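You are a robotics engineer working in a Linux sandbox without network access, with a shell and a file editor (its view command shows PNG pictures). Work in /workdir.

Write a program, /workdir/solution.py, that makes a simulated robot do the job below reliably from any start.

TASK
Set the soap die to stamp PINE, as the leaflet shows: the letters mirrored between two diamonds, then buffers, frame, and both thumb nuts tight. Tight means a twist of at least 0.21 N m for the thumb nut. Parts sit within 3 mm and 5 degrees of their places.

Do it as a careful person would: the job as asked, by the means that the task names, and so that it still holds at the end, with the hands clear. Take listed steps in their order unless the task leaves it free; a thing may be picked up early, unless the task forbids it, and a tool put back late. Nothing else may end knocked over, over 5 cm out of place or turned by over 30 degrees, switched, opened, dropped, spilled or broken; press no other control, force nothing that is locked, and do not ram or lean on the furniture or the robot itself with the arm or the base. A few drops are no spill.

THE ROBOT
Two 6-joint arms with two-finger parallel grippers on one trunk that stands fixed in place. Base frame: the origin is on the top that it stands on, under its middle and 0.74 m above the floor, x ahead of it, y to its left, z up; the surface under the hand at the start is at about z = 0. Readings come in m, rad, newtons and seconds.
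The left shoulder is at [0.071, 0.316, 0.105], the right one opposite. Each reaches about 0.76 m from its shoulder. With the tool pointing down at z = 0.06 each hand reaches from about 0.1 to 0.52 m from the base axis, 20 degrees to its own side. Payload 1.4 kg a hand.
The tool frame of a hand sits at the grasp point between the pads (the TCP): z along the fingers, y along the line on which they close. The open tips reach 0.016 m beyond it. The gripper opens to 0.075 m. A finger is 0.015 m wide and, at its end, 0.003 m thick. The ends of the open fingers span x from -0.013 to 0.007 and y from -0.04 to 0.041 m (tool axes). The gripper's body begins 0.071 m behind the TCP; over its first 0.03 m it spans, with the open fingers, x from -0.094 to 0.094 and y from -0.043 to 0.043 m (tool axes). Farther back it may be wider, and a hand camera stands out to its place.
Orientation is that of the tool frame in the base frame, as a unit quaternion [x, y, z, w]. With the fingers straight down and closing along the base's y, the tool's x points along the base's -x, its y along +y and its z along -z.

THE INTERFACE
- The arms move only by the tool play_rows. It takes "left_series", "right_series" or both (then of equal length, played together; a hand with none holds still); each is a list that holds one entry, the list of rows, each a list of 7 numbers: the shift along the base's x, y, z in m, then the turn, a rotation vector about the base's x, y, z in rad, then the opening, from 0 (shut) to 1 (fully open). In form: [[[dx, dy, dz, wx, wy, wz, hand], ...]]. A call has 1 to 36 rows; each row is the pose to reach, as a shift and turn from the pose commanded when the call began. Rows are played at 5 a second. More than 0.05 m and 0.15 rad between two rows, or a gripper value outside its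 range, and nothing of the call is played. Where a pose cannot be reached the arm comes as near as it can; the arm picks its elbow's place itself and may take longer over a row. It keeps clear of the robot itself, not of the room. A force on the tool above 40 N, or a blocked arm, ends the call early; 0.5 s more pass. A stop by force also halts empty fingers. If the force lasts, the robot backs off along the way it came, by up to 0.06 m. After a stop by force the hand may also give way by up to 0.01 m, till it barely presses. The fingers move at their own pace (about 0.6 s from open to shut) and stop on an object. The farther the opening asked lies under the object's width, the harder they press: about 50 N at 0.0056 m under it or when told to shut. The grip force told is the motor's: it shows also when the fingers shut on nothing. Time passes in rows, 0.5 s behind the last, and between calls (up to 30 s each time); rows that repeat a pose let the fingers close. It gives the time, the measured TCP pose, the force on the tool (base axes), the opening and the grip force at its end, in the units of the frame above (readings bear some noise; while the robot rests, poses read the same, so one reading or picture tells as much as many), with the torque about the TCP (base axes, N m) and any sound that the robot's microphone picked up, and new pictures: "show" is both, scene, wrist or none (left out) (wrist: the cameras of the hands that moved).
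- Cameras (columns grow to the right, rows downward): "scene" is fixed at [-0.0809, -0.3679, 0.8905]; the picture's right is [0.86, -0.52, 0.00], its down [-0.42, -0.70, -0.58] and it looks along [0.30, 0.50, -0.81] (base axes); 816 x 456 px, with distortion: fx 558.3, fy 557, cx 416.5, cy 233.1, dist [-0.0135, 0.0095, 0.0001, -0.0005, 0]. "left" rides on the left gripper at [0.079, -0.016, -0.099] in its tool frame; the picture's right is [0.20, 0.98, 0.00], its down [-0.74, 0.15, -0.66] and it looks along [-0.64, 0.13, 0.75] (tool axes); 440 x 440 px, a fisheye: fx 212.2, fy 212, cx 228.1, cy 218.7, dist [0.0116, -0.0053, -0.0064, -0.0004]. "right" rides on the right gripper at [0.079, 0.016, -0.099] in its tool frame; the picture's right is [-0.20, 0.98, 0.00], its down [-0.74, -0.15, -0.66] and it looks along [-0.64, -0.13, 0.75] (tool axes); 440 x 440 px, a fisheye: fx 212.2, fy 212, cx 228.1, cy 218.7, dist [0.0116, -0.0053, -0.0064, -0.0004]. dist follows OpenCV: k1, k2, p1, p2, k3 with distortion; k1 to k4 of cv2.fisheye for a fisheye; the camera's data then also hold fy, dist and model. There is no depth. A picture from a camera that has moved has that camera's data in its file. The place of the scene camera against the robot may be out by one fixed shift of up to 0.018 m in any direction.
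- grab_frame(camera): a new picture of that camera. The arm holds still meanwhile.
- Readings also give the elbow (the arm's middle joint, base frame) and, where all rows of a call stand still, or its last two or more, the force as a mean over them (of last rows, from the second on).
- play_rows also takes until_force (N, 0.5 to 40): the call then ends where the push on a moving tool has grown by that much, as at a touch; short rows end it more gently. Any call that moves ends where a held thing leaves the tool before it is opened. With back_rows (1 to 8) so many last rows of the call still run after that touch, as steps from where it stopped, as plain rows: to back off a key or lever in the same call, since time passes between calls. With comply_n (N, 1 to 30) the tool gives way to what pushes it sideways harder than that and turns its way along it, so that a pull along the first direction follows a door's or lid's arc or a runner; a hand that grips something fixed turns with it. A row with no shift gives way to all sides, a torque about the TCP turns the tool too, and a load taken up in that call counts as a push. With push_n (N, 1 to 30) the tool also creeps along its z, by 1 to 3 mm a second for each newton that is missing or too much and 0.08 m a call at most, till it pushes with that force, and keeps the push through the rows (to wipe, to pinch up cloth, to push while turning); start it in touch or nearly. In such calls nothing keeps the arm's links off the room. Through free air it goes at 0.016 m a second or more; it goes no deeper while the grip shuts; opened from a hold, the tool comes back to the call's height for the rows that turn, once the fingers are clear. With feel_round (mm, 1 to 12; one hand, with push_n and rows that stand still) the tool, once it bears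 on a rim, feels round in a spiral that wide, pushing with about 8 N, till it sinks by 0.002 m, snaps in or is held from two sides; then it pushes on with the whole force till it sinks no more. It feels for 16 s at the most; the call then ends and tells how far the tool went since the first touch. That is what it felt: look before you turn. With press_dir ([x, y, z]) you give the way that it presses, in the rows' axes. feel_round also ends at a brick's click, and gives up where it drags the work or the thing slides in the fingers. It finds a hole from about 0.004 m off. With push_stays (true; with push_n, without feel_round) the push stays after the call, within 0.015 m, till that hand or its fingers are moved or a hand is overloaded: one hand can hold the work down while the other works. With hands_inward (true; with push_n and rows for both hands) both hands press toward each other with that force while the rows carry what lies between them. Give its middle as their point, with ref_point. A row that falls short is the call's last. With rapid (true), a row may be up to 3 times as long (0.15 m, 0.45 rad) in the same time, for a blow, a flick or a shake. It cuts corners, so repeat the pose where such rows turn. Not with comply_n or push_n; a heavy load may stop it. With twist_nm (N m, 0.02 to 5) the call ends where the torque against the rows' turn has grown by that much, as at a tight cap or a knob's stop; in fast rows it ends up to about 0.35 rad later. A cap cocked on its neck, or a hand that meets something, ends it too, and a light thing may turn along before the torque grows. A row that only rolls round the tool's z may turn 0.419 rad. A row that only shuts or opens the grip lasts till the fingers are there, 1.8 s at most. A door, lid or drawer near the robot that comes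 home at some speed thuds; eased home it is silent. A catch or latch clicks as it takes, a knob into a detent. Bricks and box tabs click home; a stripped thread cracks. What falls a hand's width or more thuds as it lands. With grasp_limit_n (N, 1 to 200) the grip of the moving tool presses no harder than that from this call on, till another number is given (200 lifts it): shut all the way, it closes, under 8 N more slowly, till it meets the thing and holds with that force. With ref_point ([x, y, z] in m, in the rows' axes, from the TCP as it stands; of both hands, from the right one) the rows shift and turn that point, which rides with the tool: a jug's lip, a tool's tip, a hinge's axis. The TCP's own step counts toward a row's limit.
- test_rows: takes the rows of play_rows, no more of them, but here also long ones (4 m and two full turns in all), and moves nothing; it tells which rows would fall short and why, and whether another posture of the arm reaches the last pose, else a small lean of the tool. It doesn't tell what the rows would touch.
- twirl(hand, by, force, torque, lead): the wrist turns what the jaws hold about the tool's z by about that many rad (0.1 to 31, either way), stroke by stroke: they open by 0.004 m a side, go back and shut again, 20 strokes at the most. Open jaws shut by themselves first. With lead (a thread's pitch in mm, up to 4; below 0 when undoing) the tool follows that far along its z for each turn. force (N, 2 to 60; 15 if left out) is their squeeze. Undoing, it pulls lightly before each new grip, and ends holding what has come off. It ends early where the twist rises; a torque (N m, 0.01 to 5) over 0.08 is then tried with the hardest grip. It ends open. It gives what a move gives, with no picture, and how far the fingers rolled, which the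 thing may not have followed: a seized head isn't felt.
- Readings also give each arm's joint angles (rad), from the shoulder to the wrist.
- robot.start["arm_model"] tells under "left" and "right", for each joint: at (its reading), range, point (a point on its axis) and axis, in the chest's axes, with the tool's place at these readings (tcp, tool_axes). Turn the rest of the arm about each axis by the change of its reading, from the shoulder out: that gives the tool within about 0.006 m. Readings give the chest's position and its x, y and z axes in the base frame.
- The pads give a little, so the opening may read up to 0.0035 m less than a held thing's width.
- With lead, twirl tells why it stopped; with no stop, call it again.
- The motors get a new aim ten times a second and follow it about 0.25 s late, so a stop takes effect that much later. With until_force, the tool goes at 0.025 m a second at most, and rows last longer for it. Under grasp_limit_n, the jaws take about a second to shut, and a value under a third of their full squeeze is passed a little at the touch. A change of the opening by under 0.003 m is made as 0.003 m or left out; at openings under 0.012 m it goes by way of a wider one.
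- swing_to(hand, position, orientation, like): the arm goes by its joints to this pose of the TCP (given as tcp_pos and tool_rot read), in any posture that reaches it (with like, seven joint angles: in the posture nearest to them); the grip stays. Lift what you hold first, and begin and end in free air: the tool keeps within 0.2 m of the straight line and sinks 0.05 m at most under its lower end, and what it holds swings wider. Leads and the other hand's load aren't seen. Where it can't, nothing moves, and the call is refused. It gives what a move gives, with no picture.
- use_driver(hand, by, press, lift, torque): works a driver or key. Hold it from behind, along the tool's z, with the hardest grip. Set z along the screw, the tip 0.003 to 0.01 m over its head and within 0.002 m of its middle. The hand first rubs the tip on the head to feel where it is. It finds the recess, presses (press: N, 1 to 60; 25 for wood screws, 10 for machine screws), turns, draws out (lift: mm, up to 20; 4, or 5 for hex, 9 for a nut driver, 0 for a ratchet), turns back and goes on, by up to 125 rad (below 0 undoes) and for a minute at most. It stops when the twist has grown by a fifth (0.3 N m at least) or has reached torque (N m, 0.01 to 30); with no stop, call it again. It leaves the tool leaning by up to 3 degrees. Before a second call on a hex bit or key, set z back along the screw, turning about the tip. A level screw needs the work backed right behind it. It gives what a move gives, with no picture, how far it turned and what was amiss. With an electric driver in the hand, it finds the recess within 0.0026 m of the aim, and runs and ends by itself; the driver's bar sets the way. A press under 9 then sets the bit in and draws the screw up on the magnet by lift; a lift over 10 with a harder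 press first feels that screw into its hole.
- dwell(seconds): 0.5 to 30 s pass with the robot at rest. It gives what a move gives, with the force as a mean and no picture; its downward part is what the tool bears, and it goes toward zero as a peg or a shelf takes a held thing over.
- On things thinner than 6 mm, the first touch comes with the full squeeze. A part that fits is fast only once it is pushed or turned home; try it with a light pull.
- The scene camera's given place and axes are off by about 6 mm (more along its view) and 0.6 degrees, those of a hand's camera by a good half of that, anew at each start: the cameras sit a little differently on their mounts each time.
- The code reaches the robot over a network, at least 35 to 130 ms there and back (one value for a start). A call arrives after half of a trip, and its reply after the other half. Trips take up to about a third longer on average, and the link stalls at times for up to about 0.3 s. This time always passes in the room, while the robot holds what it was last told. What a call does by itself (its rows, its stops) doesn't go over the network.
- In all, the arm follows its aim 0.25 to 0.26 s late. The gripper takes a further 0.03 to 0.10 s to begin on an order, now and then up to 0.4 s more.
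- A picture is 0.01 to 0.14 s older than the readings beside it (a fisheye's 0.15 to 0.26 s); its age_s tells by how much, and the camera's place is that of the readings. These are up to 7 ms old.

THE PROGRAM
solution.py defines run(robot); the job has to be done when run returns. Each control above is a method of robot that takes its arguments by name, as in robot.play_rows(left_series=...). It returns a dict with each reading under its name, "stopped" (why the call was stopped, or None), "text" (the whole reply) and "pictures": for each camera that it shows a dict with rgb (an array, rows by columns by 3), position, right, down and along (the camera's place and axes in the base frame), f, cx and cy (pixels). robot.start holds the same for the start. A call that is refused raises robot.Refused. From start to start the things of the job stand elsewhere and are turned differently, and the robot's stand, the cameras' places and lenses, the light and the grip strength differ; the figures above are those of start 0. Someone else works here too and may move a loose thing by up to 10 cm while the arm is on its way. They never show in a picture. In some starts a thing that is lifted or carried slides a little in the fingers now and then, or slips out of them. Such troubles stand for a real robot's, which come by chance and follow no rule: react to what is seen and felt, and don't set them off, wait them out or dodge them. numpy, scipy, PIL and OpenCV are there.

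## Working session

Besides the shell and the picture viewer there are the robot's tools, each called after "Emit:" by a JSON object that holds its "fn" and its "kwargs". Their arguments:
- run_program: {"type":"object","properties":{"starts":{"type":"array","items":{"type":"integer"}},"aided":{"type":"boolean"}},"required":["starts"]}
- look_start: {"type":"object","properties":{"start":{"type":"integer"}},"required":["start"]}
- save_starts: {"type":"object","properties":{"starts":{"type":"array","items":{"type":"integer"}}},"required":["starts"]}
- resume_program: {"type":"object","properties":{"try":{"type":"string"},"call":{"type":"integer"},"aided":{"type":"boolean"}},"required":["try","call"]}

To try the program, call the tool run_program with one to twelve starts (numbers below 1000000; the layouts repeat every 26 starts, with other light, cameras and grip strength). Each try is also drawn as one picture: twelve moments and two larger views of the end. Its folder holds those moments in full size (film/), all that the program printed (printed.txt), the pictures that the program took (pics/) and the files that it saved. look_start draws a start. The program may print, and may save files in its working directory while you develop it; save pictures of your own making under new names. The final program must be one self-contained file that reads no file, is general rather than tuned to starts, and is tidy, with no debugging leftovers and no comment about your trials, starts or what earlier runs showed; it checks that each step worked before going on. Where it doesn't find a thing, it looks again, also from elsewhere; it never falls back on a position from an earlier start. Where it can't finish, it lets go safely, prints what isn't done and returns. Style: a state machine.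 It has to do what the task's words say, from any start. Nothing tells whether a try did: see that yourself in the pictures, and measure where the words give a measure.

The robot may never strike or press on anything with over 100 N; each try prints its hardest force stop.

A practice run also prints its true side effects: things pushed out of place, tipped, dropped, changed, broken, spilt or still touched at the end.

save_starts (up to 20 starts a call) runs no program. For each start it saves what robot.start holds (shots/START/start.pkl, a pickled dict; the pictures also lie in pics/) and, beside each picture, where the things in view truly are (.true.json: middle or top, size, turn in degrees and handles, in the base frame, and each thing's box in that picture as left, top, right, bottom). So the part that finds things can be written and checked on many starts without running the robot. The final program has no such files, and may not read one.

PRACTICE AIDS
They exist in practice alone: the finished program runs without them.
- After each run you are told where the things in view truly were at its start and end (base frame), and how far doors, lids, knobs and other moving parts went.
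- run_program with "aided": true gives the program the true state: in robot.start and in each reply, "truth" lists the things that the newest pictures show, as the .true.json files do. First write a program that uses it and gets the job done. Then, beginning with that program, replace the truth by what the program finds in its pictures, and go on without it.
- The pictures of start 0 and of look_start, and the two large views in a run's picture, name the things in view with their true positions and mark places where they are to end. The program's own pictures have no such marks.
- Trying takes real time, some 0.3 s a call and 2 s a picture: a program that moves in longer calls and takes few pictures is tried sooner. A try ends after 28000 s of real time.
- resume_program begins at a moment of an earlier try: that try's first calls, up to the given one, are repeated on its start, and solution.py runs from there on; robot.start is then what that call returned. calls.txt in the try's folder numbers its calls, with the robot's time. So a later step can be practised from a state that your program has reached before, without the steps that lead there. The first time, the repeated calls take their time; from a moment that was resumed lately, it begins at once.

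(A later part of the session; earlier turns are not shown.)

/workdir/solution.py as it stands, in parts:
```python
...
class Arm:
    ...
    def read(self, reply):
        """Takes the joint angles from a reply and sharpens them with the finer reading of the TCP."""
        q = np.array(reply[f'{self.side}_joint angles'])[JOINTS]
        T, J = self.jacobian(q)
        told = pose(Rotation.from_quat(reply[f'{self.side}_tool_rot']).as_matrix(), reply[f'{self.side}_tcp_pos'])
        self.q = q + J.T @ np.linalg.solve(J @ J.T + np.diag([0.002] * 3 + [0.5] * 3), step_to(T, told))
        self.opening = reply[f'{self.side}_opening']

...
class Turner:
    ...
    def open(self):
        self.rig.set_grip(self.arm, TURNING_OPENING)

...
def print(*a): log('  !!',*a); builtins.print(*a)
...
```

```bash
cd /workdir && ls && wc -l src/* && cat build.py
```

```text
__pycache__
build.py
dev0.py
edge0.py
edit.py
exp
glyph0.py
kin.py
lib.py
mk.sh
pics
pics.py
py
replay.py
replay2.py
rp.py
runs
sheet.py
shots
solution.py
src
start0
tmp
vis0.py
    94 src/10_geometry.py
   149 src/20_arm.py
    96 src/30_view.py
   157 src/40_shapes.py
    79 src/45_fit.py
    93 src/50_calibration.py
   285 src/60_finding.py
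   213 src/70_motion.py
   300 src/75_grasps.py
   188 src/80_scene.py
    90 src/85_hands.py
   620 src/90_job.py
  2364 total
"""python3 build.py [devfile]: src/*.py -> lib.py; solution.py = lib (+ devfile)"""
import glob,sys
s=''.join(open(f).read() for f in sorted(glob.glob('/workdir/src/*.py')))
open('/workdir/lib.py','w').write(s)
if len(sys.argv)>1:
    open('/workdir/solution.py','w').write(s+('' if sys.argv[1]=='final' else '\n\n'+open(sys.argv[1]).read()))
```

```bash
cd /workdir && cp -r src tmp/src_ctx10_start && python3 build.py final && python3 -c "import ast;ast.parse(open('solution.py').read());print('ok')" && wc solution.py && cat src/90_job.py
```

```text
ok
  2364  13962 115998 solution.py


# ---------------------------------------------------------------- the job

POCKET_PITCH, POCKET_DEPTH = 0.026, 0.008
FRAME_BED = DIE_HEIGHT + 2 * BUFFER.half[2]
NUT_BED = FRAME_BED + 2 * FRAME.half[2]
THREAD_LENGTH = 0.009
SEATING_TWIST, TIGHT_TWIST = 0.18, 0.33
DAB_DEPTH, TOUCH_GIVE, CAUGHT_DEPTH, SUNK_DEPTH = 0.0065, 0.0005, 0.0013, 0.0037
CLOSE_FIT = 0.48, 60
SIDEWAYS = np.array([1, 1, 0, 0, 0, 1])
MOST_TRIES, MOST_RELAYS, MOST_DABS, MOST_TURNS = 12, 8, 12, 12
SURVEY_BEARINGS = ((20, -50), (-10, 0), (-50, 48))
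SWEEP = ((0, 0, 0.14, 0, -85), (8, -0.03, 0.09, 0, -45), (-8, 0.04, 0.12, 12, 0), (0, 0, 0.09, 0, 50), (0, 0, 0.13, 0, 90))
BOTH_WAYS_UP = (BLOCKS['I'], BLOCKS['N'], BLOCKS['diamond'], FRAME)


@dataclass(eq=False)
class Step:
    """A part and its seat: x along the die, the heights of its foot there and where it first meets the die."""
    name: str
    shape: Shape
    x: float
    bed: float
    entry: float
    body: Body = None
    tight: bool = False
    wants_all_parts: bool = True
    tries: int = 0
    relays: int = 0

    @property
    def rim(self):
        return self.entry - self.bed

    def seat(self, die):
        return die @ flat(self.x, 0, self.bed + self.shape.half[2] - DIE_TOP)

    def turn(self, T, die):
        """How far a part at this pose is turned from the way that it is to face."""
        period = np.pi if self.shape in BOTH_WAYS_UP else 2 * np.pi
        return 0 if self.shape.round else wrap(heading(T) - heading(die), period)

    def takes(self, T, die):
        """Whether a part at this pose is on the seat; a loose nut may be anywhere on its thread."""
        x, y, z = T[:3, 3] - self.seat(die)[:3, 3]
        highest = 2.5 * MM + (THREAD_LENGTH if self.shape is NUT and not self.tight else 0)
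        return np.hypot(x, y) < 3 * MM and -3 * MM < z < highest and np.hypot(lean(T), self.turn(T, die)) < 6 * DEG


def leaflet_steps(word='PINE'):
    def block(name, pocket):
        return Step(f'{name} in pocket {pocket + 1}', BLOCKS[name], (pocket - 2.5) * POCKET_PITCH,
                    DIE_HEIGHT - POCKET_DEPTH, DIE_HEIGHT)

    studs = (('left', -STUD_X), ('right', STUD_X))
    return ([block(letter, 4 - k) for k, letter in enumerate(word)] + [block('diamond', k) for k in (0, 5)]
            + [Step(f'{side} buffer', BUFFER, x, DIE_HEIGHT, STUD_TOP) for side, x in studs]
            + [Step('frame', FRAME, 0, FRAME_BED, STUD_TOP)]
            + [Step(f'{side} thumb nut', NUT, x, NUT_BED, STUD_TOP) for side, x in studs])


class Job:
    """A state machine: each state does one thing, checks it, and returns the next state."""

    def __init__(self, robot):
        self.rig = Rig(robot)
        self.scene = Scene(self.rig)
        self.steps = leaflet_steps()
        # Tightening one nut eases the frame under the other, so the first is tried again.
        self.to_tighten = self.steps[-2:] + self.steps[-2:-1]
        self.step = self.steps[0]
        self.ready = self.examined = self.quitting = False
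        self.part = self.move = self.carried = self.target = self.drift = self.turner = self.clue = None
        self.type_heading = self.turns = 0

    def run(self):
        state = self.survey
        while state:
            state = self.advance(state)

    def advance(self, state):
        try:
            return state()
        except (Setback, self.rig.robot.Refused) as trouble:
            print(f'{self.step.name}: {trouble}')
            self.step.tries += 1
            self.quitting |= self.step.tries >= MOST_TRIES
            if self.step.tries < MOST_TRIES + 3:
                return self.recover
            return self.report if state == self.let_go else self.let_go

    # ---- getting to know the table

    def survey(self):
        rig, scene = self.rig, self.scene
        roll, known = (0, 40, -40)[self.step.tries % 3] * DEG, len(scene.views) if self.step.tries else 0
        for arm in rig.arms:
            arm.grip = FULL_OPENING
        for bearings in SURVEY_BEARINGS:
            rig.follow({arm: route(arm, posture(arm, polar_pose(arm, bearing * DEG, 0.22, 0.18, 10 * DEG, roll)))
                        for arm, bearing in zip(rig.arms, bearings)})
            for arm in rig.arms:
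                scene.overview(arm)
        rig.park(rig.arms)
        scene.learn_cameras()
        scene.find_landmarks(scene.views[known:])
        if DIE not in scene.marks:
            raise Setback('the die is not to be seen')
        return self.learn_arms

    def learn_arms(self):
        """Each arm looks at a landmark from several postures, which shows how it is off its readings."""
        scene = self.scene
        for arm in self.rig.arms:
            marks = sorted(scene.marks.values(), key=lambda mark: arm.radius(mark.place))
            mark = scene.die if scene.nearest_arm(scene.die.place) is arm else marks[0]
            azimuth, radius = arm.azimuth(mark.place), np.clip(arm.radius(mark.place), 0.22, 0.33)
            seen = []
            for turn, out, height, tilt, roll in SWEEP:
                self.rig.go(arm, posture(arm, polar_pose(arm, azimuth + turn * DEG, radius + out, height,
                                                         tilt * DEG, roll * DEG)))
                seen += scene.sight_landmarks(scene.overview(arm))
            if seen.count(mark) < 2 and arm.radius(mark.place) < 0.45:
                del scene.marks[mark.shape]
                raise Setback(f'the {mark.shape.name} is not where it was')
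        return self.tie_arms

    def tie_arms(self):
        """Each arm looks from above at every landmark within its reach, so that both agree on places."""
        rig, scene = self.rig, self.scene
        scene.leaflet = find_leaflet(scene.views, scene.die.T)
        for arm in rig.arms:
            rig.make_room(arm)
            for mark in sorted(scene.marks.values(), key=lambda mark: arm.azimuth(mark.place)):
                place = scene.before_leaflet(mark.place)
                for back, height, roll in ((0.06, 0.18, -35), (0, 0.12, 35)) * bool(arm.radius(place) < 0.64):
                    q = viewpoint(arm, place + back * unit(arm.foot - place), height, roll * DEG)
                    if rig.allows(arm, route(arm, q)):
                        rig.go(arm, q)
                        scene.find_landmarks([scene.overview(arm)])
        scene.calibrate()
        scene.leaflet = find_leaflet(scene.views, scene.die.T)
        return self.take_stock

    def take_stock(self):
        scene = self.scene
        if FRAME in scene.marks:
            scene.note(Body(FRAME, scene.marks[FRAME].T))
        scene.find_stands(scene.views)
        if TRAY in scene.marks:
            for roll in (-40, 40):
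                scene.scan(self.look_at(scene.home(self.step.shape), 0.13, roll), BLOCKS.values())
        for view in scene.views:
            scene.scan(view, (BUFFER, NUT))
        self.type_heading = next((heading(body.T) for body in scene.loose if body.shape.name in 'EL'), 0)
        self.ready = True
        return self.choose

    def look_at(self, place, height, roll):
        """A picture of a place, with the hand rolled less than asked where the robot itself is in the way."""
        rig, arm = self.rig, self.scene.nearest_arm(place)
        arm.grip = FULL_OPENING
        rig.make_room(arm)
        postures = (viewpoint(arm, place, height, share * roll * DEG) for share in (1, 0.5, 0))
        rig.go(arm, next((q for q in postures if rig.allows(arm, route(arm, q))), park_posture(arm)))
        return rig.look(arm)

    # ---- finding the next part

    def choose(self):
        step = next((step for step in self.steps if not step.body), None)
        if step:
            self.step = step
            return self.locate
        if self.to_tighten:
            self.step = self.to_tighten[0]
            return self.reach_nut
        return self.finish

    def candidates(self):
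        return [body for body in self.scene.loose if body.shape is self.step.shape]

    def short_of_parts(self):
        """A part that has gone astray is looked for at once, even if its twin would do, lest it lie in the way."""
        needed = sum(step.shape is self.step.shape and not step.body for step in self.steps)
        return len(self.candidates()) < (needed if self.step.wants_all_parts else 1)

    def locate(self):
        if self.short_of_parts():
            return self.search
        near = (self.step.seat(self.scene.die.T) if self.clue is None else self.clue)[:3, 3]
        self.part = min(self.candidates(), key=lambda body: np.linalg.norm(body.place - near))
        if not self.part.sure:
            return self.examine_block if self.part.shape in BLOCKS.values() else self.examine
        return self.accept if self.step.takes(self.part.T, self.scene.die.T) else self.plan

    def lookouts(self):
        """Places to look at, each with a height and a roll: where the part last was, where it is kept,
        round both, and then all over the table."""
        spots = [None if self.clue is None else self.clue[:3, 3], self.scene.home(self.step.shape)]
        spots = [spot for spot in spots if spot is not None]
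        yield from ((spot, height, roll) for spot in spots for height, roll in ((0.17, 0), (0.13, -60), (0.13, 60)))
        yield from ((spot + np.r_[offset, 0], 0.15, 0) for spot in spots for offset in circle(0.09, corners=4))
        for arm in self.rig.arms:
            for radius, bearings in ((0.2, (25, -15, -60)), (0.36, (-45, -15, 10))):
                for bearing in np.sign(arm.foot[1]) * np.array(bearings) * DEG:
                    yield polar_pose(arm, bearing, radius, 0)[:3, 3], 0.16, (-40, 40)[self.step.tries % 2]

    def search(self):
        scene = self.scene
        for place, height, roll in self.lookouts():
            view = self.look_at(scene.before_leaflet(place), height, roll)
            scene.weed(view)
            scene.find_stands([view])
            scene.scan(view, [self.step.shape])
            if self.short_of_parts() and self.step.shape in BLOCKS.values():
                scene.scan_fallen(view, self.step.shape)
            if not self.short_of_parts():
                self.examined = True
                return self.locate
        scene.phantoms.clear()
        self.step.tries += 2
        self.step.wants_all_parts = False
        raise Setback('the part is not to be seen')

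    def look_closely(self, sides, out=0.0):
        """Pictures of the part from these sides, in degrees from that of the arm's foot, and this much farther out."""
        place = self.part.place
        inward = self.scene.nearest_arm(place).azimuth(place) + np.pi
        spots = [place + out * rot(Z * (inward + side * DEG)) @ X for side in sides]
        return [self.look_at(self.scene.before_leaflet(spot), 0.088, np.clip(side, -100, 100))
                for spot, side in zip(spots, sides)]

    def examine(self):
        """Looks closely at a round part or the frame, to see how it lies."""
        part, shape = self.part, self.part.shape
        self.scene.forget(part)
        views, blockers = self.look_closely((-45, 45)), self.scene.blockers()
        if shape is FRAME:
            return self.judge(shape, fit_leaning(shape, part.T, views, blockers))
        fits = (fit_round(shape, place, views, blockers) for place in round_guesses(views, shape, part.place))
        return self.judge(shape, next((found for found in fits if found.good(*CLOSE_FIT)
                                       and any(has_colour(view, shape, found.T) for view in views)), None))

    def examine_block(self):
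        """Looks closely at a block and reads its glyph; if none shows on top, looks at it from all round."""
        part = self.part
        self.scene.forget(part)
        views, blockers = self.look_closely((-45, 45)), self.scene.blockers()
        for block in (block for view in views for block in find_blocks(view, part.place, 0.03)):
            if np.linalg.norm(block.place - part.place) < 0.02:
                return self.judge(block.shape, fit_leaning(block.shape, block.T, views, blockers))
        views += self.look_closely((50, 150, -50, -150), 0.065)
        brass, witnesses = brass_middle(views, part.place, blockers)
        found = fit_fallen(part.shape, part.T, brass, views, blockers)
        if not found.good(*CLOSE_FIT) and witnesses >= 3 and self.worth_fetching(brass):
            return self.fetch(brass - 4 * MM * Z)
        return self.judge(part.shape, found)

    def worth_fetching(self, place):
        """A part is taken by feel if it lies in the way on the die, or once all else has failed."""
        return self.scene.die.distance(place) < 0.03 or not self.step.wants_all_parts

    def fetch(self, place):
        self.part = Body(LUMP, flat(*place, heading(self.scene.die.T)))
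        return self.plan

    def judge(self, shape, found):
        """Keeps what was found at the examined part's place, and remembers it if that is not the part."""
        if found and found.good(*CLOSE_FIT):
            self.scene.note(Body(shape, found.T))
        if not any(np.linalg.norm(body.place - self.part.place) < 0.012 for body in self.candidates()):
            self.scene.phantoms.append(self.part)
        self.examined = True
        return self.locate

    # ---- picking it up

    def plan(self):
        scene, part = self.scene, self.part
        if part.shape in BOTH_WAYS_UP:
            way = heading(scene.die.T) if part.shape is FRAME else self.type_heading
            if np.cos(heading(part.T) - (way if self.clue is None else heading(self.clue))) < 0:
                part.T = part.T @ flat(yaw=np.pi)
        self.move = self.allowed_move(lambda: Planner(scene, part, self.step).move())
        if not self.move:
            self.lose_part()
            if part.shape not in (FRAME, LUMP) and self.worth_fetching(part.place):
                return self.fetch(part.place)
            self.step.wants_all_parts = False
            scene.loose = [body for body in scene.loose if body.sure or np.linalg.norm(body.place - part.place) > 0.1]
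            raise Setback('there is no way to take the part')
        part.T = self.move.start
        return self.reach

    def allowed_move(self, planner):
        """The first of a planner's moves at whose ends the arm keeps clear of the robot itself."""
        for move in itertools.islice(iter(planner, None), 20):
            self.rig.make_room(move.arm)
            ends = [move.goal] if self.carried else [move.start, move.goal]
            refused = [end @ move.hold for end in ends
                       if not self.rig.allows(move.arm, route(move.arm, posture(move.arm, end @ move.hold)))]
            if not refused:
                return move
            move.arm.barred += refused
        for arm in self.rig.arms:
            arm.barred.clear()

    def lose_part(self):
        self.scene.forget(self.part)
        self.clue = self.part.T

    def sight_part(self, shift_mm, reaches):
        """Sharpens the pose of the part that is to be taken with a new picture."""
        part, view = self.part, self.rig.look(self.move.arm)
        if part.shape is LUMP:
            return view
        level = lean(part.T) < 3 * DEG
        prior = spread((shift_mm, shift_mm, 0.5), (0.5, 0.5, 4)) if level else spread((shift_mm, shift_mm, 1.5), 3)
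        found = fit(part.shape, part.T, [view], prior, self.scene.obstacles(without=part), reaches)
        astray = np.linalg.norm(found.T[:3, 3] - part.place) > (0.015 if self.examined else 0.006)
        if astray or not found.good(0.45, 20):
            self.lose_part()
            self.scene.weed(view)
            self.scene.find_stands([view])
            self.scene.scan(view, [part.shape])
            self.examined = True
            raise Setback('the part is not where it was')
        part.T = found.T
        return view

    def reach(self):
        rig, arm, hold = self.rig, self.move.arm, self.move.hold
        arm.grip = min(self.move.width + PICK_SPARE, FULL_OPENING)
        rig.go(arm, climb(arm, posture(arm, self.part.T @ hold), HAND_HULL)[-1])
        self.sight_part(6, (12, 8, 4, 2, 2))
        rig.settle(arm, shifted(self.part.T @ hold, 0.02 * Z), tries=1, speed=0.012)
        self.sight_part(2.5, (6, 3, 2))
        rig.settle(arm, self.part.T @ hold, 1.2 * MM, 4)
        if np.linalg.norm(step_to(arm.tool, self.part.T @ hold)[:3] * [0.8, 0.8, 1]) > 3.5 * MM:
            arm.barred.append(self.part.T @ hold)
            self.lose_part()
            raise Setback('the fingers do not get round the part')
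        return self.grasp

    def grasp(self):
        move, shape = self.move, self.part.shape
        view = self.sight_part(1.5, (4, 2, 2))
        self.lose_part()
        self.rig.set_grip(move.arm, 0, grasp_limit_n=GRIP_FORCE.get(self.step.shape, HARDEST_GRIP))
        # The fingers centre the part and square it to their faces; along them it stays as it was seen.
        slack = step_to(inv(move.hold), inv(view.tool) @ self.part.T) * [1, 0, 1, 0, 1, 0]
        carried = Carried(move.arm, shape, move.width, moved(inv(move.hold), slack))
        if not carried.present:
            move.arm.barred.append(view.tool)
            raise Setback('the fingers have missed the part')
        self.carried = carried
        self.rig.lift(move.arm, carried.hull)
        return self.carry

    # ---- bringing it to its place

    def sight_carried(self):
        view = self.rig.look(self.carried.arm)
        self.carried.sight(view, self.scene.obstacles())
        return view

    def carry(self):
        move, carried = self.move, self.carried
        self.sight_carried()
        above = shifted(move.goal, (self.step.rim if move.final else 0) * Z) @ inv(carried.T)
        self.rig.go(move.arm, climb(move.arm, posture(move.arm, above), carried.hull)[-1], carried.hull)
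        return self.aim if move.final else self.lay_down

    def lay_down(self):
        """Sets the part on the table, to take it up again in a better way."""
        move, carried, view = self.move, self.carried, self.sight_carried()
        reach = carried.shape.half[:2] + 0.02
        around = apply(upright(move.goal, 0), np.c_[reach * np.mgrid[-1:1:15j, -1:1:15j].reshape(2, -1).T, np.zeros(225)])
        if np.mean(view.sees(around, [carried.body]) & ~shows_table(view, around)) > 0.25:
            self.scene.clutter.append(Body(carried.shape, move.goal))
            raise Setback('the spot on the table is not free')
        low = posture(move.arm, shifted(move.goal, 0.005 * Z) @ inv(carried.T))
        self.rig.follow({move.arm: climb(move.arm, low, carried.hull)[::-1]}, 0.012)
        self.rig.straight(move.arm, shifted(move.goal, -(LAYING_GAP + 2 * MM) * Z) @ inv(carried.T), 0.004)
        laid = self.release()
        self.step.relays += 1
        self.scene.phantoms.clear()
        self.clue, self.examined = shifted(move.rest, (laid.place - move.goal[:3, 3]) * [1, 1, 0]), True
        level = laid.shape is not LUMP and max(lean(move.start), lean(laid.T)) < 5 * DEG
        self.scene.note(Body(self.step.shape, self.clue, sure=level))
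        if self.step.relays > MOST_RELAYS:
            raise Setback('the part is not to be had in a good grip')
        return self.recover if self.quitting else self.locate

    def release(self):
        carried, body = self.carried, self.carried.body
        self.carried, self.clue = None, body.T
        self.rig.set_grip(carried.arm, carried.width + RELEASE_SPARE)
        self.rig.lift(carried.arm)
        return body

    def sight_seat(self):
        """Finds the tool's pose that puts the held part on its seat, from a view that has both."""
        die = self.scene.die_in(self.sight_carried(), [self.carried.body])
        self.target = die @ inv(self.scene.die.T) @ self.move.goal @ inv(self.carried.T)
        posture(self.move.arm, self.target)

    def aim(self):
        arm = self.move.arm
        self.sight_seat()
        for _ in range(3):
            self.rig.settle(arm, shifted(self.target, (self.step.rim + 0.006) * Z), tries=1, speed=0.012)
            self.sight_seat()
            miss = step_to(arm.tool, self.target)
            if np.linalg.norm(miss[:2]) < 2.5 * MM and np.linalg.norm(miss[3:]) < 2 * DEG:
                break
        return self.feel_height

    def dab(self, aim, above):
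        """Lowers the part from a height till it bears on something. Returns how far it is off the aim."""
        rig, arm, rim = self.rig, self.move.arm, self.step.rim
        rig.settle(arm, shifted(aim, (rim + above) * Z))
        rig.straight(arm, shifted(aim, (rim - DAB_DEPTH) * Z), 0.003)
        return step_to(aim, arm.tool)

    def feel_height(self):
        """Touches the part down beside its seat, which tells its height better than a picture does, and
        how the tool drifts on its way down."""
        arm = self.move.arm
        aside = 0.007 * self.target[:3, 1] if self.step.shape.round else 0.01 * self.scene.die.T[:3, 1]
        off = self.dab(shifted(self.target, aside), 0.006)
        stayed_aside = np.linalg.norm(off[:2]) < 4 * MM
        self.drift = 0.7 * off * SIDEWAYS * stayed_aside
        if stayed_aside:
            self.carried.hangs_lower(off[2] - self.step.rim + TOUCH_GIVE)
        self.rig.straight(arm, shifted(arm.tool, 0.005 * Z))
        self.sight_seat()
        return self.insert

    def insert(self):
        """Dabs the part at its seat, a little elsewhere after each miss, till it sinks in."""
        arm, rim = self.move.arm, self.step.rim
        search = Search(self.step.shape, self.move.goal[:3, :3])
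        for dab in range(MOST_DABS):
            aim = moved(self.target, search.best() - self.drift)
            off = self.dab(aim, 2.5 * MM)
            if CAUGHT_DEPTH < rim - off[2] < SUNK_DEPTH:
                self.rig.straight(arm, shifted(aim, (rim - 1.7 * DAB_DEPTH) * Z), 0.003)
            if rim - step_to(aim, arm.tool)[2] > SUNK_DEPTH:
                return self.start_thread if self.step.shape is NUT else self.press_home
            self.drift = (self.drift + off * SIDEWAYS) / 2
            search.missed(step_to(self.target, arm.tool))
            self.rig.straight(arm, shifted(arm.tool, 3.5 * MM * Z))
            if dab % 2 == 1:
                self.sight_seat()
        raise Setback('the part does not go in')

    def press_home(self):
        """Presses the part down to its seat, jiggling it where it catches on the way."""
        arm = self.move.arm
        home = shifted(self.target, step_to(self.target, arm.tool)[:3] * [0.7, 0.7, 0] - 4 * MM * Z)
        for jiggle in (1.5 * MM, 2.5 * MM, 3.5 * MM, 0):
            self.rig.straight(arm, home, 0.005)
            height = step_to(self.target, arm.tool)[2]
            if height < 3.5 * MM:
                self.release()
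                return self.check
            ring = np.c_[circle(jiggle, corners=8), np.full(8, height)]
            self.rig.follow({arm: arm.solve(np.array([shifted(home, offset) for offset in ring]))[0]}, 0.002)
        raise Setback('the part does not go home')

    def start_thread(self):
        """Turns the nut back on its stud as far as the arm goes, and then forward under a light push."""
        arm, stud = self.move.arm, (self.target @ self.carried.T)[:3, 3]
        self.carried, self.clue = None, self.carried.body.T
        turner = Turner(self.rig, arm, stud, shifted(self.target, THREAD_LENGTH * Z))
        if turner.first - 15 * DEG < turner.roll < turner.last + 15 * DEG:
            with contextlib.suppress(Stopped):
                turner.roll_to(turner.first, 0.003)
                turner.roll_to(turner.last, 0.006, twist_nm=0.4)
        turner.open()
        self.rig.lift(arm)
        return self.check

    # ---- checking

    def is_seated(self, step, view):
        """Whether a view shows a step's part on its seat."""
        scene = self.scene
        others = [scene.die] + scene.studs + [body for body in scene.seated if body is not step.body]
        die = scene.die_in(view, [Body(step.shape, step.seat(scene.die.T))])
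        guess = shifted(step.seat(die), (THREAD_LENGTH / 2 if step.shape is NUT and not step.tight else 0) * Z)
        prior = spread((1, 1, 4), 2) if step.shape is NUT else spread((2, 2, 1), (1.5, 1.5, 3))
        found = fit(step.shape, guess, [view], prior, others, (6, 4, 2, 2))
        if step.shape in BLOCKS.values():
            _, glyph, T = read_glyph(view, found.T[:3, 3], found.T[2, 3] + 0.013)
            if glyph is not step.shape or abs(step.turn(T, die)) > 25 * DEG:
                return False
        return found.good(0.45, 14) and step.takes(found.T, die)

    def confirm(self, step, arm):
        """Looks at a step's seat from where the arm is, and if that is not enough from two more sides."""
        place = step.seat(self.scene.die.T)[:3, 3]
        return (self.is_seated(step, self.rig.look(arm))
                or any(self.is_seated(step, self.look_at(place, 0.11, roll)) for roll in (-50, 50)))

    def check(self):
        if not self.confirm(self.step, self.move.arm):
            self.scene.note(Body(self.step.shape, self.clue, sure=False))
            raise Setback('the part is not on its seat')
        return self.accept

    def accept(self):
        self.scene.forget(self.part)
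        self.step.body = Body(self.step.shape, self.step.seat(self.scene.die.T))
        self.scene.seated.append(self.step.body)
        self.clue, self.examined = None, False
        for arm in self.rig.arms:
            arm.barred.clear()
        return self.choose

    # ---- tightening

    def reach_nut(self):
        rig, stud = self.rig, self.step.body.place
        arm = min(rig.arms, key=lambda arm: abs(arm.radius(stud) - 0.26))
        arm.grip = TURNING_OPENING
        rig.go(arm, viewpoint(arm, stud, 0.09))
        stud = self.step.seat(self.scene.die_in(rig.look(arm)))[:3, 3]
        turner = self.turner = Turner(rig, arm, stud, hand_down((*stud[:2], TURNING_HEIGHT), arm.azimuth(stud)))
        if turner.last - turner.first < 40 * DEG:
            raise Setback('there is no room to turn the nut')
        turner.roll, self.turns = turner.first, 0
        rig.go(arm, posture(arm, turner.tools(turner.roll)))
        return self.tighten if self.step.tight else self.run_down

    def run_down(self):
        """One stroke: the fingers take the nut and turn it bit by bit, till the twist rises or the arm is at its end."""
        turner = self.turner
        self.turns += (turner.last - turner.first) / (2 * np.pi)
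        if self.turns > MOST_TURNS:
            self.step.tries += 3
            raise Setback('the nut does not get tight')
        turner.open()
        turner.roll_to(turner.first)
        turner.shut()
        while turner.roll < turner.last:
            if turner.nudge(16 * DEG, 2 * MM) > SEATING_TWIST:
                return self.tighten
        return self.run_down

    def tighten(self):
        """Turns the nut on in small steps till the twist, beyond that of the idle wrist, is enough."""
        turner = self.turner
        turner.open()
        turner.roll_to(max(turner.first, turner.roll - 75 * DEG))
        idle = np.mean([turner.nudge(2 * DEG) for _ in range(5)][1:])
        turner.shut()
        twists = [0]
        while turner.roll < turner.last and len(twists) <= 20:
            twists.append(turner.nudge((2 if twists[-1] < TIGHT_TWIST else 0.5) * DEG) - idle)
            if min(twists[-2:]) > TIGHT_TWIST:
                turner.open()
                self.rig.lift(turner.arm)
                self.step.tight = True
                return self.check_nut
        return self.run_down

    def check_nut(self):
        if not self.confirm(self.step, self.turner.arm):
            self.step.tight = False
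            self.step.tries += 3
            raise Setback('the nut is not down on the frame')
        self.to_tighten.pop(0)
        return self.choose

    # ---- after a setback, and at the end

    def recover(self):
        """Gets the hands up, puts down what they hold, and goes on from there."""
        rig, carried = self.rig, self.carried
        if carried and carried.present:
            rig.lift(carried.arm, carried.hull)
            self.move = self.allowed_move(lambda: plan_put_down(self.scene, carried))
            if not self.move:
                raise Setback('there is no place to put the part down')
            return self.carry
        if carried:
            self.carried, self.clue = None, carried.body.T
        for arm in rig.arms:
            if arm.grip == 0:
                rig.set_grip(arm, arm.opening + 0.012)
            if lowest(arm, arm.q, HAND_HULL) < TRAVEL_HEIGHT - 0.005:
                rig.lift(arm)
        return self.finish if self.quitting else self.choose if self.ready else self.survey

    def let_go(self):
        """The last resort: a held part is lowered on to whatever lies under it and left there."""
        if self.carried:
            arm, body = self.carried.arm, self.carried.body
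            with contextlib.suppress(Stopped):
                self.rig.straight(arm, shifted(arm.tool, resting(body.shape, body.T)[:3, 3] - body.place), 0.004, until_force=8)
            self.release()
        return self.report

    def finish(self):
        self.rig.park(self.rig.arms)
        return self.report

    def report(self):
        left = [step.name for step in self.steps if not step.body]
        left += [f'tightening the {step.name}' for step in self.steps[-2:] if not step.tight]
        print('Not done: ' + ', '.join(left) + '.' if left else 'The die is set, and both thumb nuts are tight.')


def run(robot):
    Job(robot).run()
```

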